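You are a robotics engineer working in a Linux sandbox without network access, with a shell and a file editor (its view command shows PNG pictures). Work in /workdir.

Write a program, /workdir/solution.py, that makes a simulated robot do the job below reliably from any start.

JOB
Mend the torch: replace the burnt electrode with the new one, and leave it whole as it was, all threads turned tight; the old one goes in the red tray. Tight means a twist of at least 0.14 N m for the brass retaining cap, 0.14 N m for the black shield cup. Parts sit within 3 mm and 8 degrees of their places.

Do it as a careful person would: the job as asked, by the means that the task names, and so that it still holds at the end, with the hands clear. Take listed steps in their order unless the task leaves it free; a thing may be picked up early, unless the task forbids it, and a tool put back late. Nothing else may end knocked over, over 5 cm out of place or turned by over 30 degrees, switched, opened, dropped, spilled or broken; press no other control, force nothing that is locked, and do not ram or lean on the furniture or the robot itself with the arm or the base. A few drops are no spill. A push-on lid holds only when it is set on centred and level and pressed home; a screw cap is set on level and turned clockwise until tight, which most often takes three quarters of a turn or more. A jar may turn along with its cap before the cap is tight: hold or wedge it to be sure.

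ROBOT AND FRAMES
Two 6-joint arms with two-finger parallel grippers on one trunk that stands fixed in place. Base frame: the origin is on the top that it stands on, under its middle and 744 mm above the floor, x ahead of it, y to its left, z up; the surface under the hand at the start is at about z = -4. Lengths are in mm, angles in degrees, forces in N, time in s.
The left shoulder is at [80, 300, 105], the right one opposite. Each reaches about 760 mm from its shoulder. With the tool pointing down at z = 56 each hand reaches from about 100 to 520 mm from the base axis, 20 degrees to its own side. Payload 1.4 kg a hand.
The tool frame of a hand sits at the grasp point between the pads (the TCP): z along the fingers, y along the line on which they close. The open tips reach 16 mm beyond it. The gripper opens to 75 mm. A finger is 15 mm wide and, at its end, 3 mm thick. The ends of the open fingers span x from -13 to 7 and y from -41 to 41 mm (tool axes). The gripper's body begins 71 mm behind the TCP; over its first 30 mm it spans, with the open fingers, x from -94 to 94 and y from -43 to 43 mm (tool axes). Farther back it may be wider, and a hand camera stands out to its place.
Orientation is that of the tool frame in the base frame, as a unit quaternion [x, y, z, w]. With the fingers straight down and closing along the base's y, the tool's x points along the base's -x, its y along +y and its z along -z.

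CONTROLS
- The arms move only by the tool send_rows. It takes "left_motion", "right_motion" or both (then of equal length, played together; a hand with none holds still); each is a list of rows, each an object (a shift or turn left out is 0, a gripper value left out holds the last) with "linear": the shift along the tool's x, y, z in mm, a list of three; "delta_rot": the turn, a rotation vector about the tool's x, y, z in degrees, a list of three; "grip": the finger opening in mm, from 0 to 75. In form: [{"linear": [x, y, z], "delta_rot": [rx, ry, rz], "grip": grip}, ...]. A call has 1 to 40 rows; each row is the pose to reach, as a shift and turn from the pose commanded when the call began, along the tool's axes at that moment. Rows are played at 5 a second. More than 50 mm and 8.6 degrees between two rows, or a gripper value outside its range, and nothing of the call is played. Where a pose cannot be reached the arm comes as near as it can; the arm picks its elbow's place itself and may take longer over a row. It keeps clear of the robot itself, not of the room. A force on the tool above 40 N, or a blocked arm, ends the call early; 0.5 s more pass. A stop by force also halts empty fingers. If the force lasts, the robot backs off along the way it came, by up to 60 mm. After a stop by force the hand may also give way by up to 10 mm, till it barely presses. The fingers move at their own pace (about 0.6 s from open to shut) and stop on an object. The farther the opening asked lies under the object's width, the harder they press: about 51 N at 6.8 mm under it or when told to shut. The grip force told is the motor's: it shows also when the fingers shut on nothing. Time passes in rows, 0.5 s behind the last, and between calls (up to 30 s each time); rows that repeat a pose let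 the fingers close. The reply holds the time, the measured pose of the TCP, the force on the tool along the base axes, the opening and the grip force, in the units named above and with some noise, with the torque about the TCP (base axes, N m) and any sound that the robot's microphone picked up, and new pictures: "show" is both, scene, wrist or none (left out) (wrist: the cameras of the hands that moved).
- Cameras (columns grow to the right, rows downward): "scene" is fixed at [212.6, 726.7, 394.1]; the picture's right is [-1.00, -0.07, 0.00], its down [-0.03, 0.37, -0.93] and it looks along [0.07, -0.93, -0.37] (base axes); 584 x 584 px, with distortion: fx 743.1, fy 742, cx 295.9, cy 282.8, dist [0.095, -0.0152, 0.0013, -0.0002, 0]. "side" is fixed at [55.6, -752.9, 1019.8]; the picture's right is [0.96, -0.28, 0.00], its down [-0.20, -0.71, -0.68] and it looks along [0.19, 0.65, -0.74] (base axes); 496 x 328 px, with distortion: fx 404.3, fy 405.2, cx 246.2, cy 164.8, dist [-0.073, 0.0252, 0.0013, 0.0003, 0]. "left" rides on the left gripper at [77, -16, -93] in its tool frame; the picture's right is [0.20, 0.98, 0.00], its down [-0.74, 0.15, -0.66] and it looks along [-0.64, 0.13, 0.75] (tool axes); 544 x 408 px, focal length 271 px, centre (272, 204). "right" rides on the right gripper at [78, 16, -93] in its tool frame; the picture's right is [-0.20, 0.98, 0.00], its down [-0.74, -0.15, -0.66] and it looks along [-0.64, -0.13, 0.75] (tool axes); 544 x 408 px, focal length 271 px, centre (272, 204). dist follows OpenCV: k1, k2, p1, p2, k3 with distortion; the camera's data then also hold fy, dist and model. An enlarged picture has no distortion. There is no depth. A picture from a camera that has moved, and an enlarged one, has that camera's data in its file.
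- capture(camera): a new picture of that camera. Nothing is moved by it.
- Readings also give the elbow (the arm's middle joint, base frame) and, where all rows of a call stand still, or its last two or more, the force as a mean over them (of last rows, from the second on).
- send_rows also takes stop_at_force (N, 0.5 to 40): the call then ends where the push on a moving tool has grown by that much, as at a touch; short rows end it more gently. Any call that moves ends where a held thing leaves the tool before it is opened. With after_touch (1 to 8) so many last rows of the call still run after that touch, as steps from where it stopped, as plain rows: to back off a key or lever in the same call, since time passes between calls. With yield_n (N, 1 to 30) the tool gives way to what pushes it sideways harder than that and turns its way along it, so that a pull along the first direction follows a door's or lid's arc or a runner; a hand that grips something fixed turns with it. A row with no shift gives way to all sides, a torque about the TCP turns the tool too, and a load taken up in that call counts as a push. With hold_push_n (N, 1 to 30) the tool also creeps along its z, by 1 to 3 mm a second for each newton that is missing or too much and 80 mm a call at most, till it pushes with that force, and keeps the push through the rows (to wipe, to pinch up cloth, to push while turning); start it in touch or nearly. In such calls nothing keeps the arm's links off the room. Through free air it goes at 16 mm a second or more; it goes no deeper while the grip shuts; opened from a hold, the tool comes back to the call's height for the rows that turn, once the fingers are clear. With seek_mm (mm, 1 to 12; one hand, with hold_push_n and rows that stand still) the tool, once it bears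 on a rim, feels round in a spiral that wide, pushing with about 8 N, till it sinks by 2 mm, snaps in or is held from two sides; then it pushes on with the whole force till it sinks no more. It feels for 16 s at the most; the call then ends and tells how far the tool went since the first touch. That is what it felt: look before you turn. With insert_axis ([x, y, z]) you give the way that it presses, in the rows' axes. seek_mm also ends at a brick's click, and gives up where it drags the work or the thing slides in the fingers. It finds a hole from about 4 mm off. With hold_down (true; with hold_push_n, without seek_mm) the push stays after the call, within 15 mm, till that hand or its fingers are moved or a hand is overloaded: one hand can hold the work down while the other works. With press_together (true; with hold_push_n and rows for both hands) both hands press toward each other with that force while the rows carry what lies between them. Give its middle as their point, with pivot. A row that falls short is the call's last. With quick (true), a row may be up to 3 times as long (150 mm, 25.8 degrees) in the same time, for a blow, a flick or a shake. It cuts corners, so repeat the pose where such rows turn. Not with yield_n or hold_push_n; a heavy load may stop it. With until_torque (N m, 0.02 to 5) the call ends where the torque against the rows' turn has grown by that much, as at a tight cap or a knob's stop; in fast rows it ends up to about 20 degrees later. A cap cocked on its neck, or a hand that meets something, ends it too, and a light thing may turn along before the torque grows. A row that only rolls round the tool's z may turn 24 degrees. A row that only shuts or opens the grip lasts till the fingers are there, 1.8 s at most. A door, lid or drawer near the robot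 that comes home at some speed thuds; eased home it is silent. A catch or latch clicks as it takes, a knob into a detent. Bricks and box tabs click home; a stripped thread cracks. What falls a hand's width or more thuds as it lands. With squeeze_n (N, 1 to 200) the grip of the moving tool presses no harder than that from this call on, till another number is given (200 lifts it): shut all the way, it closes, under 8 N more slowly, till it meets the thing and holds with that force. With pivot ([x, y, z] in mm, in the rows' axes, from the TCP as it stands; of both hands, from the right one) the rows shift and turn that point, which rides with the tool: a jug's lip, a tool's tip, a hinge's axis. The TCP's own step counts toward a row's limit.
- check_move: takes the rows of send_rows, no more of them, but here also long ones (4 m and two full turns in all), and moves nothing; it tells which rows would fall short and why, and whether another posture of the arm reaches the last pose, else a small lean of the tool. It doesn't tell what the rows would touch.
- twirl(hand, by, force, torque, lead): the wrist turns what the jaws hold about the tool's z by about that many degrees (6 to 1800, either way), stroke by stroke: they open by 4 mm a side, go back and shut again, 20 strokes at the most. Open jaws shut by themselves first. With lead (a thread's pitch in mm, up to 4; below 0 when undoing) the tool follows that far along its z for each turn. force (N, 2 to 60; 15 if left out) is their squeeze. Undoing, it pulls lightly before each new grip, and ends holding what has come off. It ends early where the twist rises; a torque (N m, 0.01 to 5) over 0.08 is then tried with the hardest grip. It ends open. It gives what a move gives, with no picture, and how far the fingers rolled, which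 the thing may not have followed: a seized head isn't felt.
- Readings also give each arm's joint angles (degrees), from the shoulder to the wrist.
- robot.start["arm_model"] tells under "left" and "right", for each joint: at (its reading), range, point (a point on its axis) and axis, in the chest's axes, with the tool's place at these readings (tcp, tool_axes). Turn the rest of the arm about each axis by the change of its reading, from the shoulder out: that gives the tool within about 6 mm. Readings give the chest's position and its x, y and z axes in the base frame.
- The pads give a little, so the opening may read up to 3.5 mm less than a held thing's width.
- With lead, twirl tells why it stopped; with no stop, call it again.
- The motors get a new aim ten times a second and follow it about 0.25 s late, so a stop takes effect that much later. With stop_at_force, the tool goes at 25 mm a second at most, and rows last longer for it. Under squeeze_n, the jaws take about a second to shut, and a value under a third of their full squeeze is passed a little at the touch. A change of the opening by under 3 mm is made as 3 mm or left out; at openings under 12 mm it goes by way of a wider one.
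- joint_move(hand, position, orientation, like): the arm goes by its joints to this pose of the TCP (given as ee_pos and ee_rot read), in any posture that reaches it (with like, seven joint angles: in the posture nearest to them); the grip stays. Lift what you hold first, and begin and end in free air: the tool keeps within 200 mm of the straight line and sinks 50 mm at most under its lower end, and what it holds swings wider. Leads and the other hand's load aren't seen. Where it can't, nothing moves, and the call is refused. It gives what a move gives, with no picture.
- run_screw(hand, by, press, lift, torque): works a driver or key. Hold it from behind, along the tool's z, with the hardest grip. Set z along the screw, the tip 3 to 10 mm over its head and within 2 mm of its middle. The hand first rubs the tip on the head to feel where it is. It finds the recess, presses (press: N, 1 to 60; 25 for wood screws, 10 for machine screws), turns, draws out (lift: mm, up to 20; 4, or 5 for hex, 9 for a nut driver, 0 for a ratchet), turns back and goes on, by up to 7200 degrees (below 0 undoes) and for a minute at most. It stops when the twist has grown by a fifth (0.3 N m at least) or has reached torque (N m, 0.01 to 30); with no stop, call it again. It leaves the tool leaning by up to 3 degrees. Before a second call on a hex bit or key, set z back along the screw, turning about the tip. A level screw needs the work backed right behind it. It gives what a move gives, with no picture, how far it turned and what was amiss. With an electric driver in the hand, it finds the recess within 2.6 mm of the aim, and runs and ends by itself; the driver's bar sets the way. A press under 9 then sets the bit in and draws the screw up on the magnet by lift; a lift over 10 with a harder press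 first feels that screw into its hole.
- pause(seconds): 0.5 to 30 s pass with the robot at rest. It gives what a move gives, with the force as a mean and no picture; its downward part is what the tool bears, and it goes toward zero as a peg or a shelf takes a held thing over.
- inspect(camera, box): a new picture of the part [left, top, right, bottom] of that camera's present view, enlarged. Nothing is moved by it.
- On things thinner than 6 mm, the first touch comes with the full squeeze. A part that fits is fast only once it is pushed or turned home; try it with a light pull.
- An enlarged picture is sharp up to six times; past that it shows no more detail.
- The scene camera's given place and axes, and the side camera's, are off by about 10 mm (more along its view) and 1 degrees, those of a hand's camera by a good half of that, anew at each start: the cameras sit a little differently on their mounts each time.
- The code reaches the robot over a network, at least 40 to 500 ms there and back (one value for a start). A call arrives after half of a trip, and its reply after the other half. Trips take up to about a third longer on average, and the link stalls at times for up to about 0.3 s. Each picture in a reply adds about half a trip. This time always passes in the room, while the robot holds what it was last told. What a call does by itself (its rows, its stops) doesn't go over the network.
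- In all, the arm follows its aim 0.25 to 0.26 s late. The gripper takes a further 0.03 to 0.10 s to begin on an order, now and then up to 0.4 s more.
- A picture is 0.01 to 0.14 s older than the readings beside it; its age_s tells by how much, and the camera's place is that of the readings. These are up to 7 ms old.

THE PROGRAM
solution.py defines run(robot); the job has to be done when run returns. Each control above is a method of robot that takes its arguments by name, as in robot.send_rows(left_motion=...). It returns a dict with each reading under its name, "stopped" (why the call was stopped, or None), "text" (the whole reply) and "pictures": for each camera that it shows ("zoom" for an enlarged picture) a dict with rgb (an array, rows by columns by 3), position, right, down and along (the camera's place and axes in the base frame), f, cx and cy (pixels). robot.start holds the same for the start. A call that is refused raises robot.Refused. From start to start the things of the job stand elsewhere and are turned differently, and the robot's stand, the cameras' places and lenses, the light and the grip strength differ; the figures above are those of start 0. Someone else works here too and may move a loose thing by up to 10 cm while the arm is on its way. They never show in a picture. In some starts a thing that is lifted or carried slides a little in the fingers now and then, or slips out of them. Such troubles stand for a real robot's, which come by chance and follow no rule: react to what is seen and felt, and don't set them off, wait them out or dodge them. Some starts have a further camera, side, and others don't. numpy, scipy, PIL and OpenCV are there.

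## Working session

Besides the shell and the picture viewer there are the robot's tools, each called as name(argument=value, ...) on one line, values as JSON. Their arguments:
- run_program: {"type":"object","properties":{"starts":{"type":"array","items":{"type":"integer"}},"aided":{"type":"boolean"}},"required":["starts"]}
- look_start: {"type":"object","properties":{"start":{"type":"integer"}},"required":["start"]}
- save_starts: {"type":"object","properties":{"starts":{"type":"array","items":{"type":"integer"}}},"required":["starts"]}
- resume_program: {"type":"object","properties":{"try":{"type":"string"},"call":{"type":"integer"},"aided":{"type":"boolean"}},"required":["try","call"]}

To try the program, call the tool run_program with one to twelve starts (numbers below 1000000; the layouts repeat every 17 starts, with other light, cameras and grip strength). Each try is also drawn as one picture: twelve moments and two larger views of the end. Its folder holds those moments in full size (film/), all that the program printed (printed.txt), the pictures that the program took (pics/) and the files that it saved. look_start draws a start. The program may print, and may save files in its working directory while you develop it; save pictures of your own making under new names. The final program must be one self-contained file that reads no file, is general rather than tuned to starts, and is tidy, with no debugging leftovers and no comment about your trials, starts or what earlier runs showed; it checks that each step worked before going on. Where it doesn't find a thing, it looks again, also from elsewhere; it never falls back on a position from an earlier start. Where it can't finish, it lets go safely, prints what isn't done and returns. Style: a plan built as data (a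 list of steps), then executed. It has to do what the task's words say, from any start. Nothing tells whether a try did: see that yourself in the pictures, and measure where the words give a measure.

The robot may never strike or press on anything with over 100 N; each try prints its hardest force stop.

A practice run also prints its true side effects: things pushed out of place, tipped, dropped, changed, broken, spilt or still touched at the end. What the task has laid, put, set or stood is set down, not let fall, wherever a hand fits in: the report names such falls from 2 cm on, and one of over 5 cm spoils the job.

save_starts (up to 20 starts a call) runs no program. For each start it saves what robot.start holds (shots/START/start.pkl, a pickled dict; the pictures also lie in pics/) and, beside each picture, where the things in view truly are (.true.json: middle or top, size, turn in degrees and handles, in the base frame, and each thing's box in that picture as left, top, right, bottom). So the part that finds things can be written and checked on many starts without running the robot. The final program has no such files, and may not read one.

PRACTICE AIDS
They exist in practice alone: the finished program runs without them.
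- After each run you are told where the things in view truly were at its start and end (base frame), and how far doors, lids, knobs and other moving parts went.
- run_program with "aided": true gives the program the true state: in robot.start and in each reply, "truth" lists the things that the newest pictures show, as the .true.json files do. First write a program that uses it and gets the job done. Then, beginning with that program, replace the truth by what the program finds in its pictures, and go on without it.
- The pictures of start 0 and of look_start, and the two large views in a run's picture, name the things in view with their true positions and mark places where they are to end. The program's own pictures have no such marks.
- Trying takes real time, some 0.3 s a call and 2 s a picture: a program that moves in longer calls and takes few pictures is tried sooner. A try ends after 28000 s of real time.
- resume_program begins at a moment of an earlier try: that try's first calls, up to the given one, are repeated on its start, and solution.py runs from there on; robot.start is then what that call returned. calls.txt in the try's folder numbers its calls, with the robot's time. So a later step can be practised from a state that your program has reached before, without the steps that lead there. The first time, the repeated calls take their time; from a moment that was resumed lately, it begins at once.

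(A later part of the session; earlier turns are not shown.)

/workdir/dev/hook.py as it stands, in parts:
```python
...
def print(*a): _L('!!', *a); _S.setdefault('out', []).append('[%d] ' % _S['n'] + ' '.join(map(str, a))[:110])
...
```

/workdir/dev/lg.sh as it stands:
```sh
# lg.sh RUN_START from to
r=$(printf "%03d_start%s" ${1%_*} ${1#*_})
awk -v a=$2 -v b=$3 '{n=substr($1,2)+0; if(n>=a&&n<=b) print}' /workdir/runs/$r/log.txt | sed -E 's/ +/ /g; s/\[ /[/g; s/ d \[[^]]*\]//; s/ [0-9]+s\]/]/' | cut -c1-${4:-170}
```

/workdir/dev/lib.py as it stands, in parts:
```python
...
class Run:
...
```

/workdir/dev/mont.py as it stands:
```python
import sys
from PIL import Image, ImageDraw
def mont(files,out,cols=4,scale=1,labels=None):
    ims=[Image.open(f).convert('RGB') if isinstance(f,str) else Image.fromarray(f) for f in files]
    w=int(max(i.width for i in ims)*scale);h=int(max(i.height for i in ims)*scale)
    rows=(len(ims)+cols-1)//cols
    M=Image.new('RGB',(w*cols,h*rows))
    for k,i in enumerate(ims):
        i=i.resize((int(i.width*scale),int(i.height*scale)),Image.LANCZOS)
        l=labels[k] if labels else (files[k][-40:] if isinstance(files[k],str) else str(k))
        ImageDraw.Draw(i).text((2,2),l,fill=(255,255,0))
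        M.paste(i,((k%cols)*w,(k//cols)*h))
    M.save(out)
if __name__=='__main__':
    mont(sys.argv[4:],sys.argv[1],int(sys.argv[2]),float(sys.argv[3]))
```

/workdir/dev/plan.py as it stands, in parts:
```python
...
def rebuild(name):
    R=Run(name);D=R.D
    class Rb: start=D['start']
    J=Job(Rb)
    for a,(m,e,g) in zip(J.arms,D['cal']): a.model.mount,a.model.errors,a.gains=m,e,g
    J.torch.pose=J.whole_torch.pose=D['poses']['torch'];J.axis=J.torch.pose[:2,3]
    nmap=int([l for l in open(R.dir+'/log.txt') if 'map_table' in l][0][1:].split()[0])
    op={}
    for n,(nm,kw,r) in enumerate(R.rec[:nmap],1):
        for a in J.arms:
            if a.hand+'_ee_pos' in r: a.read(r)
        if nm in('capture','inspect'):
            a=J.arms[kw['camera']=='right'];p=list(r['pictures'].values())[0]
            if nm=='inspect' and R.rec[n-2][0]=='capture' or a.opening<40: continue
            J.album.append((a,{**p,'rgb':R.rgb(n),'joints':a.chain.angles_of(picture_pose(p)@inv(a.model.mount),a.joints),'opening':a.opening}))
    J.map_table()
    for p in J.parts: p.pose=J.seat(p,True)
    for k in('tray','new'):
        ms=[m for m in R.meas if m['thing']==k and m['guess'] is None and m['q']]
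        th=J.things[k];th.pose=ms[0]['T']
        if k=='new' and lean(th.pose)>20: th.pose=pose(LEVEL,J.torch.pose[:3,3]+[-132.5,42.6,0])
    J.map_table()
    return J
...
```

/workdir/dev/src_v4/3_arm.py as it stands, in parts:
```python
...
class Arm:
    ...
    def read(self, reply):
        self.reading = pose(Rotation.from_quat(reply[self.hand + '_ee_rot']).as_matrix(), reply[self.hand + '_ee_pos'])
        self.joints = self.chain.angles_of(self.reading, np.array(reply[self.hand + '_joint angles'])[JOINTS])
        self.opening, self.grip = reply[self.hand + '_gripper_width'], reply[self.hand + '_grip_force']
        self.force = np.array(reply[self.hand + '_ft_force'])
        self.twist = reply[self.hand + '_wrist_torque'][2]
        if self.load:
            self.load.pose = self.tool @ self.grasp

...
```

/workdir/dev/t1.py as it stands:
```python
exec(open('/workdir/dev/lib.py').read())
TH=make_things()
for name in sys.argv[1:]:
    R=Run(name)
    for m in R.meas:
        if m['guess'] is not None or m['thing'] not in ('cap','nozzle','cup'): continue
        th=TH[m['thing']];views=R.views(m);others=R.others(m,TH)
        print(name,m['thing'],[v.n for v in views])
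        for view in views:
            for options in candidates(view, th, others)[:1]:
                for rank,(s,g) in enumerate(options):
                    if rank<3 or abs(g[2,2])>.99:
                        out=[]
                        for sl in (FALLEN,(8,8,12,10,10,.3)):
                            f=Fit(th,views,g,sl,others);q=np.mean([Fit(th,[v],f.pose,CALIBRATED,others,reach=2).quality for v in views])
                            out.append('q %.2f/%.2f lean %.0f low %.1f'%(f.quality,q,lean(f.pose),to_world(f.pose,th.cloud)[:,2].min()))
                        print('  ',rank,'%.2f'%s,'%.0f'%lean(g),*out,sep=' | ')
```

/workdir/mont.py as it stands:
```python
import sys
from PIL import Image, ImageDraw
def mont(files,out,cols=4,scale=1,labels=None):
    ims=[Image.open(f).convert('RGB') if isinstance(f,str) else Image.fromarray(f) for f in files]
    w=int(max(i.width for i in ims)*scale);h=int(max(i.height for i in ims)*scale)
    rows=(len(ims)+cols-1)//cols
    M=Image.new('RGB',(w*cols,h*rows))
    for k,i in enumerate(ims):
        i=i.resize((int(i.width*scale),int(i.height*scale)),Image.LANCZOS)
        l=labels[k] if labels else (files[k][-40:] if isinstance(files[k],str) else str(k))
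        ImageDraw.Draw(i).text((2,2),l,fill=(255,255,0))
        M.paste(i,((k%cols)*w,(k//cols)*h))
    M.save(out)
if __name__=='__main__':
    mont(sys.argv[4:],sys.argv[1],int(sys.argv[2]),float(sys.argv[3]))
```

```bash
cd /workdir && sh dev/lg.sh 19_20 356 384 150; echo; sh dev/lg.sh 19_25 312 325 150; sh dev/lg.sh 19_25 457 463 150; echo; sh dev/lg.sh 19_28 385 404 150; cat dev/sm.py
```

```text
[356] !! While trying to put the burnt electrode in the tray: the burnt electrode has slipped out of the fingers
[358] STEP put the burnt electrode in the tray / locate cpu 58
[362] measure burnt electrode [361, 362] q 0.19 at [-0.5 0.3 94.3] lean 2.88 TRUE@362 [59.5 29.1 6. ] tilt 90
[368] examine burnt electrode [57.9 30.1 6.1] True [17.4 21.3 19. ] lean 9.22 TRUE@368 [59.5 29.1 6. ] tilt 90
[368] STEP put the burnt electrode in the tray / discard cpu 64
[368] grasp burnt electrode cost 8.88 left q [53.1 19.4 103.9 42.9 63. -65.8] pitch 30.00
[368] grasp burnt electrode cost 8.88 left q [53.1 19.4 103.9 42.9 63. -65.8] pitch 30.00
[371] measure burnt electrode [371] q 0.00 at [15.5 16.9 19.2] lean 6.73 TRUE@371 [59.5 29.1 6. ] tilt 90
[371] !! While trying to put the burnt electrode in the tray: the burnt electrode is not where it was
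[373] STEP put the burnt electrode in the tray / locate cpu 66
[380] examine burnt electrode [56.9 28.7 6.1] True [17.1 21. 22.3] lean 10.42 TRUE@380 [59.5 29.1 6. ] tilt 90
[380] STEP put the burnt electrode in the tray / discard cpu 70
[380] grasp burnt electrode cost 9.37 left q [52.7 23.9 96.4 54.4 60.6 -83.4] pitch 30.00
[380] grasp burnt electrode cost 9.37 left q [52.7 23.9 96.4 54.4 60.6 -83.4] pitch 30.00
[383] measure burnt electrode [383] q 0.15 at [16.1 21.6 22.4] lean 10.33 TRUE@383 [59.5 29.1 6. ] tilt 90
[383] !! While trying to put the burnt electrode in the tray: the burnt electrode is not where it was

[312] shut right retaining cap 33.90 F [1.3 -1.8 -0.9]
[313] INJECT drop retaining cap over torch
[315] !! While trying to take the retaining cap off: the retaining cap has slipped out of the fingers
[315] STEP take the retaining cap off / locate cpu 45
[318] measure retaining cap [317, 318] q 0.42 at [6.5 -7.7 122.5] lean 25.67 TRUE@318 [16.7 -3.4 115. ] tilt 52
[325] examine retaining cap [119.5 50.2 16.9] False TRUE@325 [16.7 -3.4 115. ] tilt 52
[457] examine retaining cap [47.5 309.8 17. ] False TRUE@457 [2.3 1.7 108. ] tilt 20
[457] examine retaining cap [389.1 146.5 16.9] False TRUE@457 [2.3 1.7 108. ] tilt 20
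[457] !! While trying to take the retaining cap off: the retaining cap is not to be found
[459] STEP take the retaining cap off / locate cpu 80

[385] !! While trying to put the burnt electrode in the tray: the burnt electrode has slipped out of the fingers
[387] STEP put the burnt electrode in the tray / locate cpu 67
[390] measure burnt electrode [389, 390] q 0.09 at [-0.5 -0.8 92.6] lean 0.55 TRUE@389 [26.6 87. 6. ] tilt 90
[396] examine burnt electrode [28.2 86.2 6.2] True [26.5 85.6 7.5] lean 91.67 TRUE@396 [26.6 87. 6. ] tilt 90
[396] STEP put the burnt electrode in the tray / discard cpu 72
[396] grasp burnt electrode cost 31.65 left q [21.6 26.2 98.1 55.2 89.4 57.9] pitch 0.00
[396] grasp burnt electrode cost 36.03 left q [17.8 31.7 92.2 61.2 81. 53.6] pitch 10.00
[396] grasp burnt electrode cost 31.65 left q [21.6 26.2 98.1 55.2 89.4 57.9] pitch 0.00
[398] measure burnt electrode [398] q 0.97 at [27. 85.9 8.1] lean 93.35 TRUE@398 [26.6 87. 6. ] tilt 90
[399] !! While trying to put the burnt electrode in the tray: the left hand was held up
[401] STEP put the burnt electrode in the tray / locate cpu 92
[401] STEP put the burnt electrode in the tray / discard cpu 92
[401] grasp burnt electrode cost 33.60 left q [21.5 26.1 98.2 55.2 89.4 58.7] pitch 0.00
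[401] grasp burnt electrode cost 40.54 left q [17.6 31.5 92.5 61. 80.9 54.4] pitch 10.00
[401] grasp burnt electrode cost 33.60 left q [21.5 26.1 98.2 55.2 89.4 58.7] pitch 0.00
[403] measure burnt electrode [403] q 0.97 at [26.7 85.9 8.8] lean 93.81 TRUE@403 [26.6 87. 6. ] tilt 90
[404] !! While trying to put the burnt electrode in the tray: the left hand was held up
# sm.py RUN cols scale crop selectors...   (selector: thing name or call number)
exec(open('/workdir/dev/lib.py').read())
R=Run(sys.argv[1]);TH=make_things();ims=[];lab=[];seen=set()
for m in R.meas:
    if m['thing'] in sys.argv[5:] or str(m['n']) in sys.argv[5:]:
        for v in R.views(m):
            if v.n in seen: continue
            seen.add(v.n);ims.append(draw(v,TH[m['thing']],m['T'],R.others(m,TH),int(sys.argv[4])));lab.append('%d %s q%.2f'%(v.n,m['thing'],m['q']))
mont(ims,'/workdir/v/a.png',int(sys.argv[2]),float(sys.argv[3]),lab)
```

```bash
cd /workdir && cat > dev/slips.py <<'E'
exec(open('/workdir/dev/lib.py').read())
import re
for d in sorted(sum([glob.glob('/workdir/runs/%03d_*'%int(a)) for a in sys.argv[1:]],[])):
    if not os.path.exists(d+'/log.txt'): continue
    L=open(d+'/log.txt').read().split('\n')
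    for i,l in enumerate(L):
        if 'slipped' in l and not any('INJECT' in x for x in L[max(0,i-3):i]):
            n=int(l[1:].split()[0]);R=Run(d)
            sh=[x for x in L[:i] if ' shut ' in x][-1];n0=int(sh[1:].split()[0]);h=sh.split()[3]
            print(os.path.basename(d),l[:100]);
            for k in range(n0,n+1):
                nm,kw,r=R.rec[k-1]
                if h+'_ee_pos' in r and k>n-4 or k==n0: print('    ',k,nm,kw,np.array(r[h+'_ee_pos'])-R.rec[n0-1][2][h+'_ee_pos'],r[h+'_gripper_width'],'%.1f'%(r['clock']-R.rec[n0-1][2]['clock']),str(r['stopped'])[:50])
            print('     ',re.sub(' +',' ',next((x for x in L[i:] if 'examine' in x or 'measure' in x),''))[:160])
E
python3 dev/slips.py 13 14 17 18 19
```

```text
018_start18 [333 688s]   !! While trying to put the new electrode in: the new electrode has slipped out of the f
     331 send_rows {'right_motion': 3, 'squeeze_n': 25} [0. 0. 0.] 12.0 0.0 None
     332 send_rows {'right_motion': 15} [ 1.6 -1.7 76.1] 0.0 3.8 stopped in row 15 (right hand): the held thing lef
     333 pause {'seconds': 1} [ 1.7 -1.9 76.1] 0.0 5.5 None
      [338 694s] measure new electrode [337, 338] q 0.13 at [ 0.1 0.2 92.3] lean 1.07 d [ 1. -0.2 0.1 0.4 0.1 0.3] TRUE@338 [ -45.8 -170.8 6. ] tilt 90
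019_start21 [195 389s]   !! While trying to take the shield cup off: the shield cup has slipped out of the finge
     193 send_rows {'right_motion': 3, 'squeeze_n': 25} [0. 0. 0.] 47.1 0.0 None
     194 send_rows {'right_motion': 16} [ 0.2 -0.6 48.8] 11.9 3.6 stopped in row 9 (right hand): the held thing left
     195 pause {'seconds': 1} [ 0.8 -1.2 49.8] 0.0 5.2 None
      [200 395s] measure shield cup [199, 200] q 0.94 at [ -0.1 -0. 100.2] lean 0.54 d [-0.5 -0.2 0.2 0.1 -0.1 -0.4] TRUE@200 [ 0. 0. 100.] tilt 0
019_start21 [325 678s]   !! While trying to take the retaining cap off: the retaining cap has slipped out of the
     323 send_rows {'right_motion': 3, 'squeeze_n': 25} [0. 0. 0.] 33.9 0.0 None
     324 send_rows {'right_motion': 14} [ 1.  -0.1 43.1] 16.5 2.3 stopped in row 8 (right hand): the held thing left
     325 pause {'seconds': 1} [ 0.9 -0.1 43.2] 0.0 3.9 None
      [330 683s] measure retaining cap [329, 330] q 0.96 at [-0.2 -0. 97.4] lean 0.55 d [-0.2 0.5 -1.2 0. -0.1 -0.4] TRUE@330 [ 0. 0. 98.] tilt 0
019_start25 [189 434s]   !! While trying to take the shield cup off: the shield cup has slipped out of the finge
     187 send_rows {'right_motion': 16} [0. 0. 0.] 34.2 0.0 stopped in row 10 (right hand): the held thing lef
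     188 pause {'seconds': 1} [-0.5  0.3 -0.1] 0.0 1.9 None
     189 send_rows {'right_motion': 3} [-0.6  0.3 -0.2] 12.0 3.5 None
      [194 441s] measure shield cup [193, 194] q 0.87 at [ 0. 0.2 100.2] lean 0.10 d [-0.1 0. -0.2 0.1 -0.2 -0.4] TRUE@194 [ 0. 0. 100.] tilt 0
019_start25 [216 489s]   !! While trying to take the shield cup off: the shield cup has slipped out of the finge
     214 send_rows {'right_motion': 16} [0. 0. 0.] 30.5 0.0 stopped in row 10 (right hand): the held thing lef
     215 pause {'seconds': 1} [-0.2  0.  -0.1] 0.0 1.8 None
     216 send_rows {'right_motion': 3} [-0.2  0.  -0.1] 12.0 3.3 None
      [221 496s] measure shield cup [220, 221] q 0.87 at [ 0. 0.2 100.2] lean 0.13 d [-0.1 0. -0.8 0.1 -0.1 -0.4] TRUE@221 [ 0. 0. 100.] tilt 0
```

```bash
cd /workdir && cat > dev/slips.py <<'E'
exec(open('/workdir/dev/lib.py').read())
import re
for d in sorted(sum([glob.glob('/workdir/runs/%03d_*'%int(a)) for a in sys.argv[1:]],[])):
    if not os.path.exists(d+'/log.txt'): continue
    L=open(d+'/log.txt').read().split('\n');R=Run(d)
    inj=[int(l[1:].split()[0])+1 for l in L if 'INJECT' in l]
    for k,(nm,kw,r) in enumerate(R.rec,1):
        if 'held thing' in str(r.get('stopped')):
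            h='left' if 'left_motion' in kw else 'right'
            j=max(i for i in range(k) if 'squeeze_n' in R.rec[i][1]);s=R.rec[j]
            step=[l for l in L if 'STEP' in l and int(l[1:].split()[0])<k][-1].split('STEP')[1].split('cpu')[0]
            print(os.path.basename(d),k,'INJ' if k in inj else '',step,'sq',s[1]['squeeze_n'],'calls',k-j-1,np.array(r[h+'_ee_pos'])-s[2][h+'_ee_pos'],'t %.1f'%(r['clock']-s[2]['clock']),r['stopped'][11:17],'/',kw[h+'_motion'],'F',r[h+'_ft_force'])
E
python3 dev/slips.py 13 14 17 18 19
```

```text
017_start27 524   screw the shield cup on / mount  sq 25 calls 1 [ 2.5 -1.7 75.7] t 3.3 row 15 / 15 F [0.2, -2.0, -1.1]
017_start28 152   take the shield cup off / set_aside  sq 25 calls 1 [-0.3  0.6 77.6] t 3.9 row 16 / 16 F [-0.5, -0.2, 0.3]
017_start28 160   take the shield cup off / unscrew  sq 35 calls 1 [ 21.9 -22.9   0.1] t 4.1 row 14 / 30 F [-3.3, 2.6, -1.3]
017_start28 405   put the nozzle on / mount  sq 25 calls 1 [ 0.8 -0.6 30.6] t 2.1 row 6  / 15 F [-0.3, 0.1, -0.1]
018_start18 332   put the new electrode in / mount  sq 25 calls 1 [ 1.6 -1.7 76.1] t 3.8 row 15 / 15 F [0.1, 0.5, 0.1]
019_start20 165   take the shield cup off / unscrew  sq 35 calls 1 [21.9 24.7  0.1] t 4.0 row 13 / 30 F [0.5, -1.7, -0.5]
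019_start21 171   take the shield cup off / unscrew  sq 35 calls 1 [28.  18.6 -1.3] t 3.7 row 12 / 30 F [1.1, 0.9, 0.3]
019_start21 179   take the shield cup off / unscrew  sq 35 calls 1 [26.2 24.6 -1.8] t 4.4 row 13 / 30 F [0.7, 0.5, 0.0]
019_start21 194   take the shield cup off / set_aside  sq 25 calls 1 [ 0.2 -0.6 48.8] t 3.6 row 9  / 16 F [-0.8, -1.1, 4.6]
019_start21 310   take the retaining cap off / unscrew  sq 35 calls 1 [16.7 22.7 -3.6] t 4.0 row 14 / 30 F [0.9, 2.3, -0.4]
019_start21 324   take the retaining cap off / set_aside  sq 25 calls 1 [ 1.  -0.1 43.1] t 2.3 row 8  / 14 F [-1.2, -0.4, -0.5]
019_start25 160   take the shield cup off / unscrew  sq 35 calls 1 [23.5 26.3 -0.6] t 4.8 row 14 / 30 F [1.7, 1.4, 0.9]
019_start25 172   take the shield cup off / unscrew  sq 35 calls 1 [21.6 23.2  0.2] t 4.0 row 15 / 30 F [-1.4, -1.2, -0.5]
019_start25 187   take the shield cup off / set_aside  sq 25 calls 1 [ 0.  -0.9 50.6] t 2.6 row 10 / 16 F [-0.4, -1.4, -1.3]
019_start25 200   take the shield cup off / unscrew  sq 35 calls 1 [21.3 25.3  0.4] t 4.5 row 15 / 30 F [1.8, 2.0, 0.4]
019_start25 214   take the shield cup off / set_aside  sq 25 calls 1 [ 0.6  0.7 54.4] t 2.9 row 10 / 16 F [2.0, 2.1, -0.2]
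019_start25 227   take the shield cup off / unscrew  sq 35 calls 1 [22.9 23.9 -0.2] t 4.3 row 14 / 30 F [-2.2, -3.4, -1.5]
019_start28 167   take the shield cup off / unscrew  sq 35 calls 1 [ 18.5 -26.9  -1.4] t 3.8 row 13 / 30 F [2.9, -1.9, 1.1]
```

```bash
cd /workdir && cat dev/calls.py; python3 dev/calls.py 19_25 right 128 190 | cut -c1-170
```

```text
# calls.py RUN hand from to
exec(open('/workdir/dev/lib.py').read())
R=Run(sys.argv[1]);h=sys.argv[2]
for n in range(int(sys.argv[3]),int(sys.argv[4])+1):
    nm,kw,r=R.rec[n-1]
    if nm=='send_rows': print(n,r['clock'],str(kw).replace('_motion','').replace("'",''),(r['stopped'] or '')[:62],r[h+'_ee_pos'],'F',r[h+'_ft_force'],'w',r[h+'_gripper_width'],r[h+'_grip_force'],[l[:80] for l in r['text'].split('\n') if not l.startswith(('left_','right_','chest','clock','stop')) and 'joints allow' not in l])
128 294.5 {right: 3}  [270.1, -20.4, 96.3] F [1.1, 2.4, 0.4] w 71.7 0.0 []
129 301.4 {right: 30}  [267.7, -19.4, 96.7] F [2.8, 2.9, 0.1] w 71.7 0.0 []
130 302.9 {right: 3}  [268.7, -19.0, 96.2] F [-0.7, -1.2, -1.0] w 71.7 0.1 []
131 305.1 {right: 3, squeeze_n: 35}  [268.6, -18.9, 95.8] F [2.0, 1.8, 1.6] w 46.5 33.7 []
132 312.0 {right: 30}  [270.5, -19.3, 96.1] F [1.2, 0.8, 1.7] w 46.5 33.1 []
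133 313.9 {right: 5}  [270.9, -19.8, 100.8] F [0.1, -0.8, -1.3] w 46.5 33.2 []
134 315.6 {right: 4}  [271.2, -20.0, 96.1] F [2.0, 1.0, 3.4] w 46.5 33.5 []
135 317.2 {right: 3}  [271.2, -20.0, 96.1] F [0.7, 0.7, -0.2] w 71.7 0.1 []
136 321.5 {right: 17}  [269.4, -18.5, 98.3] F [1.6, 0.7, 0.6] w 71.7 0.0 []
137 324.2 {right: 9}  [268.8, -20.9, 167.2] F [-0.5, -1.3, -1.5] w 71.7 0.0 []
140 328.2 {right: 4}  [268.6, -22.9, 175.9] F [-0.7, -0.8, -0.7] w 71.7 0.0 []
143 332.8 {right: 9}  [266.8, -23.2, 100.1] F [-0.7, -0.3, 0.6] w 71.7 0.1 []
144 334.2 {right: 3}  [266.7, -22.3, 98.2] F [-0.7, -0.7, -0.5] w 71.7 0.1 []
145 335.7 {right: 3}  [266.7, -22.3, 98.2] F [-0.6, -1.8, 0.0] w 71.7 0.1 []
146 338.5 {right: 3, squeeze_n: 25}  [267.8, -21.1, 98.2] F [0.2, 0.1, 0.0] w 46.8 22.3 []
147 342.6 {right: 16}  [267.7, -22.2, 175.9] F [-1.3, -1.5, -0.8] w 46.8 22.3 []
148 346.9 {right: 16}  [268.3, -21.4, 177.0] F [0.9, 0.6, 0.7] w 72.0 0.0 []
149 351.5 {right: 3}  [268.2, -21.8, 177.4] F [-0.2, 0.4, 0.3] w 0.0 0.1 []
151 356.4 {right: 10}  [243.8, -51.4, 157.0] F [0.2, 0.2, 0.7] w 75.0 0.2 []
154 360.1 {right: 5}  [269.3, -20.1, 170.5] F [-2.3, -1.5, -1.0] w 71.1 0.0 []
155 362.8 {right: 9}  [268.4, -18.4, 99.8] F [-1.5, -1.4, -0.6] w 71.1 0.0 []
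156 364.3 {right: 3}  [268.4, -18.4, 99.8] F [-1.8, -0.6, -0.4] w 71.1 0.1 []
157 368.6 {right: 17}  [267.7, -19.6, 94.8] F [1.9, 1.0, 1.3] w 71.1 0.0 []
158 370.0 {right: 3}  [268.0, -18.7, 96.6] F [-0.6, -1.1, -1.0] w 71.1 0.0 []
159 372.5 {right: 3, squeeze_n: 35}  [268.0, -18.4, 96.5] F [0.6, -0.4, 0.8] w 45.6 34.9 []
160 377.3 {right: 30} stopped in row 14 (right hand): the held thing left the tool;  [291.5, 7.9, 95.9] F [1.7, 1.4, 0.9] w 0.0 44.3 []
161 379.2 {right: 5}  [289.7, 5.4, 102.5] F [-0.9, -1.6, -0.8] w 0.0 44.8 []
162 380.9 {right: 4}  [290.4, 5.7, 97.4] F [1.9, 0.7, 1.7] w 0.0 44.6 []
163 382.7 {right: 3}  [288.6, 3.5, 96.8] F [-0.1, 0.7, -0.3] w 71.1 0.1 []
164 384.6 {right: 3}  [288.6, 3.5, 96.7] F [-0.1, 0.1, 0.1] w 75.0 0.0 []
165 386.6 {right: 6}  [288.9, 3.4, 174.9] F [-1.2, 0.0, -0.5] w 75.0 0.1 []
166 388.6 {right: 5}  [269.5, -21.4, 170.7] F [0.8, 1.5, 0.2] w 71.1 0.0 []
167 391.2 {right: 9}  [267.7, -19.4, 100.8] F [-0.6, -2.2, -0.9] w 71.1 0.0 []
168 392.7 {right: 3}  [267.7, -19.4, 100.8] F [-1.8, -1.9, -0.2] w 71.1 0.0 []
169 397.0 {right: 17}  [268.1, -18.2, 94.2] F [1.1, 1.8, 0.0] w 71.1 0.0 []
170 398.4 {right: 3}  [268.3, -17.8, 95.6] F [0.7, 0.3, 0.1] w 71.1 0.0 []
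171 400.9 {right: 3, squeeze_n: 35}  [268.1, -18.4, 96.5] F [-0.2, 0.4, -0.6] w 46.2 30.0 []
172 404.9 {right: 30} stopped in row 15 (right hand): the held thing left the tool;  [289.7, 4.8, 96.7] F [-1.4, -1.2, -0.5] w 5.0 0.3 []
173 406.8 {right: 5}  [289.4, 4.7, 103.2] F [-0.9, -1.0, 0.1] w 0.0 44.4 []
174 408.5 {right: 4}  [290.0, 5.0, 97.4] F [1.5, 1.5, 1.0] w 0.0 44.3 []
175 410.3 {right: 3}  [286.6, 1.4, 98.0] F [-1.4, -1.8, 0.2] w 71.1 0.1 []
176 412.0 {right: 4}  [265.8, -23.8, 99.9] F [0.2, 0.9, 0.2] w 71.1 0.1 []
177 414.7 {right: 9}  [269.7, -20.8, 169.0] F [0.0, 1.8, 0.4] w 71.1 0.1 []
180 419.1 {right: 6}  [267.2, -22.0, 177.1] F [2.4, 0.8, 0.1] w 71.1 0.1 []
183 423.5 {right: 9}  [265.9, -21.1, 99.1] F [0.3, 0.0, -0.4] w 71.1 0.1 []
184 425.0 {right: 3}  [266.6, -21.3, 97.6] F [0.3, 0.0, 0.4] w 71.1 0.0 []
185 426.5 {right: 3}  [266.6, -21.3, 97.6] F [-0.3, 0.6, -0.6] w 71.1 0.0 []
186 429.3 {right: 3, squeeze_n: 25}  [267.0, -21.1, 98.1] F [1.1, 0.2, 0.2] w 45.9 22.7 []
187 431.9 {right: 16} stopped in row 10 (right hand): the held thing left the tool;  [267.0, -22.0, 148.7] F [-0.4, -1.4, -1.3] w 34.2 0.1 []
189 435.4 {right: 3}  [266.4, -21.7, 148.5] F [0.0, 0.8, 0.7] w 12.0 0.1 []
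190 437.5 {right: 6}  [267.2, -22.4, 174.0] F [-1.0, -2.0, -1.2] w 12.0 0.1 []
```

```bash
cd /workdir && cat > dev/t3.py <<'E'
exec(open('/workdir/dev/lib.py').read())
R=Run('19_25')
for n in (131,132,157,158,159,160,161):
    r=R.rec[n-1][2];print(n,r['right_joint angles'],r['right_ee_pos'],r['right_wrist_torque'],r['left_ee_pos'])
print(R.rec[159][2]['text'][:900])
E
python3 dev/t3.py; sed -n '158,162p' runs/019_start25/calls.txt | cut -c1-300; ls runs/019_start25
```

```text
131 [46.1, 19.4, 0.0, 88.5, 75.5, 89.8, 92.6] [268.6, -18.9, 95.8] [-0.34, 0.32, 0.06] [216.0, 327.3, 218.7]
132 [60.0, 19.3, 0.0, 88.5, 75.4, 89.4, -93.2] [270.5, -19.3, 96.1] [0.0, -0.01, -0.01] [216.0, 327.3, 218.7]
157 [46.1, 19.2, 0.0, 89.1, 75.1, 89.7, 92.5] [267.7, -19.6, 94.8] [-0.02, -0.01, 0.01] [216.0, 327.4, 218.7]
158 [46.2, 19.2, 0.0, 88.6, 75.4, 89.7, 92.5] [268.0, -18.7, 96.6] [0.0, 0.0, 0.03] [216.0, 327.4, 218.7]
159 [46.2, 19.2, 0.0, 88.7, 75.3, 89.7, 92.7] [268.0, -18.4, 96.5] [-0.06, 0.03, -0.01] [216.0, 327.4, 218.7]
160 [52.5, 30.1, 0.0, 72.2, 71.9, 90.1, 5.1] [291.5, 7.9, 95.9] [0.03, -0.03, 0.01] [216.0, 327.3, 218.8]
161 [52.5, 30.2, 0.0, 70.7, 74.1, 90.1, 5.0] [289.7, 5.4, 102.5] [0.04, -0.03, -0.01] [216.0, 327.3, 218.7]
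clock: 377.3
left_ee_pos: [216.0, 327.3, 218.8]
left_ee_rot: [0.723, 0.651, 0.2, 0.115]
left_ft_force: [0.0, -0.3, -0.1]
left_wrist_torque: [0.0, -0.01, 0.03]
left_gripper_width: 74.5
left_grip_force: 0.0
left_joint angles: [21.6, -42.6, 0.0, 115.2, 84.6, 104.4, -77.3]
left_elbow: [-87.0, 357.9, 300.1]
right_ee_pos: [291.5, 7.9, 95.9]
right_ee_rot: [-0.402, 0.914, 0.023, 0.045]
right_ft_force: [1.7, 1.4, 0.9]
right_wrist_torque: [0.03, -0.03, 0.01]
right_gripper_width: 0.0
right_grip_force: 44.3
right_joint angles: [52.5, 30.1, 0.0, 72.2, 71.9, 90.1, 5.1]
right_elbow: [153.0, -178.9, 332.9]
right joints allow a turn about the tool's z of: [110.0, -120.0]
chest position: [0.0, 0.2, 105.2]
chest axes: [[1.0, 0.0, 0.0], [0.0, 1.0, 0.0], [0.0, 0.0, 1.0]]
stopped in row 14 (right hand): the held thing left the tool; the commanded pose is now the measured one
158 370.0 s send_rows
159 372.5 s send_rows
160 377.3 s send_rows
161 379.2 s send_rows
162 380.9 s send_rows
calls.txt
film
film.png
log.pkl
log.txt
pics
printed.txt
solution.py
```

```bash
cd /workdir && cat > solution.py <<'E'
import numpy as np
def run(robot):
    def go(tag,lin=(0,0,0),rot=(0,0,0),n=1,pic=False,**k):
        g={'grip':k.pop('grip')} if 'grip' in k else {}
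        rows=[{'linear':(np.array(lin)*(i+1)/n).tolist(),'delta_rot':(np.array(rot)*(i+1)/n).tolist(),**g} for i in range(n)]
        r=robot.send_rows(right_motion=rows+rows[-1:]*2,**({'show':'wrist'} if pic else {}),**k)
        t=[(x['centre'],x['yaw'],x['tilt']) for x in r.get('truth') or [] if 'shield cup' in x['name']] if pic else ''
        print(tag,r['right_ee_pos'],r['right_joint angles'][6],'F',r['right_ft_force'],'M',r['right_wrist_torque'][2],'w',r['right_gripper_width'],r['stopped'] or '',t)
    go('shut',grip=0,squeeze_n=35,pic=True)
    for i in range(3): go('up',(0,0,-3),pic=i==2)
    go('down',(0,0,9),n=3)
    for i in range(8): go('ccw',rot=(0,0,-4),pic=i%4==3)
    for i in range(3): go('up',(0,0,-3),pic=i==2)
    go('down',(0,0,9),n=3)
    for i in range(5): go('cw',rot=(0,0,14),n=2,pic=i==4)
    for i in range(5): go('ccw',rot=(0,0,-14),n=2,pic=i==4)
    for i in range(3): go('up',(0,0,-3),pic=i==2)
E
```

```text
(no output)
```

resume_program(try="019_start25", call=158, aided=true)

```text
start 25: the program ran to its end; ended at 419 s after 30 calls; force stops 0; side effects: torch shield is still touched; picture: runs/020_start25/film.png
truly, at the start (base frame, mm): new electrode middle [282.0, -175.0, 18.0], turned -135.0 degrees; black shield cup middle [264.0, -9.0, 95.0], turned -93.0 degrees; red tray top [272.0, 140.0, 2.0], turned -93.0 degrees; blue inlet guide middle [337.0, 320.0, 16.0], turned 177.0 degrees; brass outlet guide middle [277.0, 327.0, 16.0], turned -3.0 degrees; red tray middle [272.0, 140.0, 10.0], turned -93.0 degrees; yellow axle cap middle [189.0, 365.0, 6.0], turned 87.0 degrees; feed drive leaflet middle [566.0, 515.0, 131.0], turned -93.0 degrees; torch leaflet middle [493.0, -30.0, 131.0], turned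 -103.0 degrees; black roll knob middle [199.0, 560.0, 10.0], turned 87.0 degrees; square-bored drive roll middle [203.0, 635.0, 4.0], turned -93.0 degrees
truly, at the end (base frame, mm): new electrode middle [282.0, -175.0, 18.0], turned -135.0 degrees; black shield cup middle [264.0, -8.0, 106.0], turned 45.0 degrees; red tray top [272.0, 140.0, 2.0], turned -93.0 degrees; red tray middle [272.0, 140.0, 10.0], turned -93.0 degrees; torch leaflet middle [493.0, -30.0, 131.0], turned -103.0 degrees; brass outlet guide middle [277.0, 327.0, 16.0], turned -3.0 degrees; yellow axle cap middle [189.0, 365.0, 6.0], turned 87.0 degrees; blue inlet guide middle [337.0, 320.0, 16.0], turned 177.0 degrees; feed drive leaflet middle [566.0, 515.0, 131.0], turned -93.0 degrees
shut [268.0, -18.6, 96.5] 92.7 F [0.2, 0.5, 0.7] M 0.0 w 45.6  [([264.0, -9.0, 99.0], 27.0, 0)]
up [268.5, -18.6, 97.9] 92.7 F [-0.9, -1.6, -2.6] M 0.01 w 45.6  
up [268.9, -18.3, 101.6] 92.7 F [-0.2, 1.0, -1.6] M 0.01 w 45.6  
up [269.1, -18.2, 104.5] 92.7 F [-0.8, -1.1, -1.6] M -0.03 w 45.6  [([265.0, -9.0, 107.0], 27.0, 0)]
down [268.1, -18.4, 96.3] 92.7 F [0.1, -1.7, 1.5] M -0.04 w 45.6  
ccw [267.8, -18.2, 96.2] 90.2 F [-2.0, -1.2, 1.2] M -0.19 w 45.6  
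ccw [267.6, -18.0, 96.6] 89.1 F [-0.9, 0.7, 3.0] M -0.73 w 45.6  
ccw [267.8, -18.0, 96.6] 86.5 F [-2.0, -2.4, -0.3] M -1.02 w 46.2  
ccw [267.7, -17.9, 96.8] 82.1 F [-1.0, -2.5, 1.5] M -0.85 w 46.5  [([264.0, -9.0, 99.0], 30.0, 0)]
ccw [267.7, -18.1, 97.2] 77.8 F [-2.3, -2.7, 0.8] M -0.76 w 46.8  
ccw [267.6, -18.0, 97.3] 72.3 F [-1.4, -1.4, -0.7] M -0.55 w 46.8  
ccw [267.8, -18.2, 97.5] 68.1 F [2.5, 0.0, 3.6] M -0.35 w 46.2  
ccw [269.3, -18.6, 97.0] 63.5 F [1.9, 2.1, 4.4] M -0.29 w 45.4  [([264.0, -9.0, 99.0], 29.0, 0)]
up [269.6, -19.1, 97.9] 62.3 F [-1.8, -0.8, -2.4] M -0.05 w 45.4  
up [269.7, -17.9, 101.3] 62.0 F [-0.5, -0.7, -0.5] M -0.01 w 45.4  
up [270.8, -18.3, 105.1] 61.8 F [-1.1, -0.4, -1.0] M -0.04 w 45.4  [([265.0, -8.0, 107.0], 31.0, 0)]
down [269.7, -19.2, 97.0] 61.8 F [3.2, 4.5, 5.9] M 0.04 w 45.4  
cw [269.4, -19.2, 96.6] 74.9 F [4.4, 2.9, 5.0] M 0.03 w 45.4  
cw [269.7, -19.8, 96.1] 88.6 F [3.6, 2.3, 2.8] M 0.06 w 45.4  
cw [269.4, -20.7, 95.3] 102.2 F [-0.7, 1.3, 1.9] M 0.07 w 45.4  
cw [268.0, -20.0, 95.0] 117.3 F [2.2, 3.1, 2.4] M 0.06 w 45.4  
cw [268.5, -20.3, 94.5] 117.3 F [0.1, 1.1, -2.0] M 0.0 w 45.4  [([264.0, -9.0, 99.0], -24.0, 0)]
ccw [269.5, -20.5, 95.4] 103.3 F [-2.6, -2.3, -2.1] M -0.05 w 45.4  
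ccw [269.9, -20.3, 95.9] 89.2 F [0.6, 0.3, 2.0] M -0.01 w 45.4  
ccw [269.9, -19.7, 96.5] 76.1 F [-0.1, 0.2, 1.8] M -0.07 w 45.4  
ccw [269.3, -18.5, 96.8] 62.5 F [-1.2, -0.6, 0.8] M -0.06 w 45.4  
ccw [269.4, -18.3, 97.3] 49.1 F [-0.7, -2.2, 1.1] M -0.05 w 45.4  [([264.0, -9.0, 99.0], 45.0, 0)]
up [270.2, -18.0, 98.9] 49.0 F [-0.6, -2.6, -1.5] M -0.05 w 45.4  
up [269.4, -17.6, 101.8] 49.0 F [-1.3, -0.5, -1.1] M 0.04 w 45.4  
up [269.7, -17.5, 104.9] 48.9 F [-1.4, -1.3, -1.1] M -0.04 w 45.4  [([264.0, -8.0, 106.0], 45.0, 0)]
```

```bash
cd /workdir && python3 - <<'E'
s=open('solution.py').read()
s=s[:s.index("    for i in range(3): go('up'")]+'''    for i in range(5): go('up',(0,0,-10),n=2,pic=True)
    go('down',(0,0,50),n=10,pic=True)
    for i in range(4): go('ccw',rot=(0,0,-5),pic=i%4==3)
    go('up',(0,0,-76),n=13,pic=True)
    go('open',grip=72,pic=True)
    go('down',(0,0,76),n=10,pic=True)
    go('shut',grip=0,squeeze_n=35,pic=True)
    for i in range(6): go('ccw',rot=(0,0,-5),pic=i==5)
    for i in range(5): go('up',(0,0,-10),n=2,pic=True)
'''
open('solution.py','w').write(s)
E
```

```text
(no output)
```

resume_program(try="019_start25", call=158, aided=true)

```text
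start 25: the program ran to its end; ended at 420 s after 26 calls; force stops 2, the hardest at 44 N; side effects: torch body is still touched; torch shield is still touched; picture: runs/021_start25/film.png
truly, at the start (base frame, mm): new electrode middle [282.0, -175.0, 18.0], turned -135.0 degrees; black shield cup middle [264.0, -9.0, 95.0], turned -93.0 degrees; red tray top [272.0, 140.0, 2.0], turned -93.0 degrees; blue inlet guide middle [337.0, 320.0, 16.0], turned 177.0 degrees; brass outlet guide middle [277.0, 327.0, 16.0], turned -3.0 degrees; red tray middle [272.0, 140.0, 10.0], turned -93.0 degrees; yellow axle cap middle [189.0, 365.0, 6.0], turned 87.0 degrees; feed drive leaflet middle [566.0, 515.0, 131.0], turned -93.0 degrees; torch leaflet middle [493.0, -30.0, 131.0], turned -103.0 degrees; black roll knob middle [199.0, 560.0, 10.0], turned 87.0 degrees; square-bored drive roll middle [203.0, 635.0, 4.0], turned -93.0 degrees
truly, at the end (base frame, mm): new electrode middle [282.0, -175.0, 18.0], turned -135.0 degrees; black shield cup middle [264.0, -8.0, 101.0], turned 43.0 degrees; red tray top [272.0, 140.0, 2.0], turned -93.0 degrees; red tray middle [272.0, 140.0, 10.0], turned -93.0 degrees; torch leaflet middle [493.0, -30.0, 131.0], turned -103.0 degrees; brass outlet guide middle [277.0, 327.0, 16.0], turned -3.0 degrees; yellow axle cap middle [189.0, 365.0, 6.0], turned 87.0 degrees; blue inlet guide middle [337.0, 320.0, 16.0], turned 177.0 degrees; feed drive leaflet middle [566.0, 515.0, 131.0], turned -93.0 degrees
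.9, 0.1, -1.9] M 0.03 w 45.6  [([265.0, -9.0, 106.0], 27.0, 0)]
up [269.5, -18.5, 114.0] 92.5 F [-0.2, 0.6, -1.9] M -0.02 w 45.6  [([265.0, -9.0, 116.0], 27.0, 0)]
up [270.6, -17.2, 125.6] 92.5 F [-0.7, 0.1, -1.5] M 0.0 w 45.6  [([266.0, -8.0, 128.0], 27.0, 0)]
up [270.6, -17.2, 135.4] 92.5 F [-1.6, -1.2, -0.7] M 0.03 w 45.6  [([266.0, -8.0, 138.0], 27.0, 0)]
up [271.0, -16.3, 145.5] 92.5 F [-1.1, -1.6, -1.1] M 0.01 w 45.6  [([267.0, -7.0, 148.0], 27.0, 1)]
down [268.2, -18.9, 96.5] 92.8 F [4.1, 4.0, 5.7] M 0.03 w 45.6  [([264.0, -9.0, 99.0], 27.0, 0)]
ccw [268.2, -18.6, 96.5] 90.3 F [-3.3, -2.7, 0.0] M -0.58 w 45.6  
ccw [267.5, -17.8, 96.9] 88.4 F [-1.3, -0.8, 2.0] M -0.89 w 45.6  
ccw [267.0, -17.5, 97.2] 83.5 F [-1.7, -0.3, -0.5] M -0.91 w 46.5  
ccw [267.4, -17.7, 97.2] 77.6 F [0.0, -1.2, 0.5] M -0.68 w 46.8  [([264.0, -9.0, 99.0], 29.0, 0)]
up [270.2, -17.4, 146.3] 73.0 F [-1.7, -0.8, -1.8] M -0.01 w 46.8  [([266.0, -8.0, 147.0], 33.0, 1)]
open [269.7, -17.6, 146.6] 73.0 F [0.5, -0.3, -0.1] M -0.04 w 71.7  [([264.0, -9.0, 99.0], 14.0, 0)]
down [266.9, -19.7, 71.7] 73.1 F [0.2, -0.1, 1.1] M 0.0 w 71.7  [([264.0, -9.0, 99.0], 14.0, 0)]
shut [268.0, -18.6, 70.9] 73.2 F [1.8, 2.6, 2.7] M 0.0 w 46.8  [([264.0, -10.0, 99.0], 14.0, 0)]
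ccw [267.6, -17.9, 71.3] 72.3 F [-2.8, -2.8, 0.2] M -0.8 w 46.8  
ccw [267.5, -17.8, 71.4] 69.2 F [-1.1, -1.2, 1.0] M -0.87 w 46.8  
ccw [267.6, -18.1, 71.5] 59.9 F [-1.5, -1.4, 0.8] M -0.23 w 46.2  
ccw [267.2, -17.9, 71.5] 57.9 F [0.2, -1.2, 2.2] M -0.5 w 46.5  
ccw [267.2, -17.6, 71.7] 54.3 F [-0.7, -3.1, 0.5] M -0.84 w 46.8  
ccw [267.3, -18.2, 71.7] 49.5 F [-1.1, -1.9, 1.3] M -0.84 w 46.8  [([264.0, -9.0, 99.0], 36.0, 0)]
up [267.8, -18.4, 73.8] 48.8 F [-6.7, -4.5, -17.7] M -0.56 w 46.8  [([264.0, -9.0, 99.0], 37.0, 1)]
up [269.7, -19.3, 76.5] 47.4 F [-7.7, -4.0, -28.8] M -0.35 w 46.8  [([264.0, -9.0, 100.0], 40.0, 1)]
up [270.2, -19.3, 75.1] 47.1 F [2.4, 6.5, 0.4] M 0.03 w 46.8 stopped in row 2 (right hand): the force on the tool passed its limit at 44 N (the readings are from after the stop); the commanded pose is now the measured one [([264.0, -8.0, 100.0], 42.0, 2)]
up [270.1, -19.2, 77.0] 47.0 F [-6.9, -3.1, -25.8] M 0.03 w 46.8  [([264.0, -8.0, 100.0], 43.0, 2)]
up [270.5, -18.8, 75.5] 47.0 F [2.5, 4.0, -1.5] M 0.05 w 46.8 stopped in row 3 (right hand): the force on the tool passed its limit at 42 N (the readings are from after the stop); the commanded pose is now the measured one [([264.0, -8.0, 101.0], 43.0, 2)]
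```

```bash
cd /workdir && sed -i "s/not in ('cap','nozzle','cup')/not in os.environ['TH'].split()/; s/\[:1\]:/[:2]:/; s/for sl in (FALLEN,(8,8,12,10,10,.3)):/for sl in (FALLEN,):/; s/if rank<3 or/if s>.3 and rank<3 or s>.3 and/" dev/t1.py && TH=burnt python3 dev/t1.py 19_20 | head -16; python3 dev/sm.py 19_20 2 0.9 0 368
```

```text
19_20 burnt [366, 368]
   | 0 | 0.96 | 90 | q 0.89/0.91 lean 91 low -0.2
   | 1 | 0.87 | 90 | q 0.58/0.59 lean 82 low -0.8
   | 2 | 0.43 | 90 | q 0.91/0.90 lean 91 low -0.3
   | 6 | 0.35 | 0 | q 0.23/0.23 lean 20 low 2.6
   | 0 | 0.54 | 180 | q 0.97/0.97 lean 173 low 1.4
   | 1 | 0.47 | 0 | q 0.94/0.94 lean 9 low -1.4
   | 2 | 0.30 | 90 | q 0.67/0.18 lean 97 low -3.1
   | 0 | 0.84 | 90 | q 0.91/0.90 lean 91 low -0.2
   | 1 | 0.82 | 90 | q 0.60/0.58 lean 82 low -0.8
   | 2 | 0.46 | 0 | q 0.36/0.36 lean 10 low -0.9
   | 3 | 0.45 | 180 | q 0.17/0.19 lean 155 low -3.2
   | 0 | 0.36 | 180 | q 0.99/0.97 lean 173 low 2.0
   | 1 | 0.35 | 0 | q 0.95/0.97 lean 10 low 2.6
19_20 burnt [378, 380]
   | 0 | 0.96 | 90 | q 0.88/0.89 lean 91 low 0.5
```

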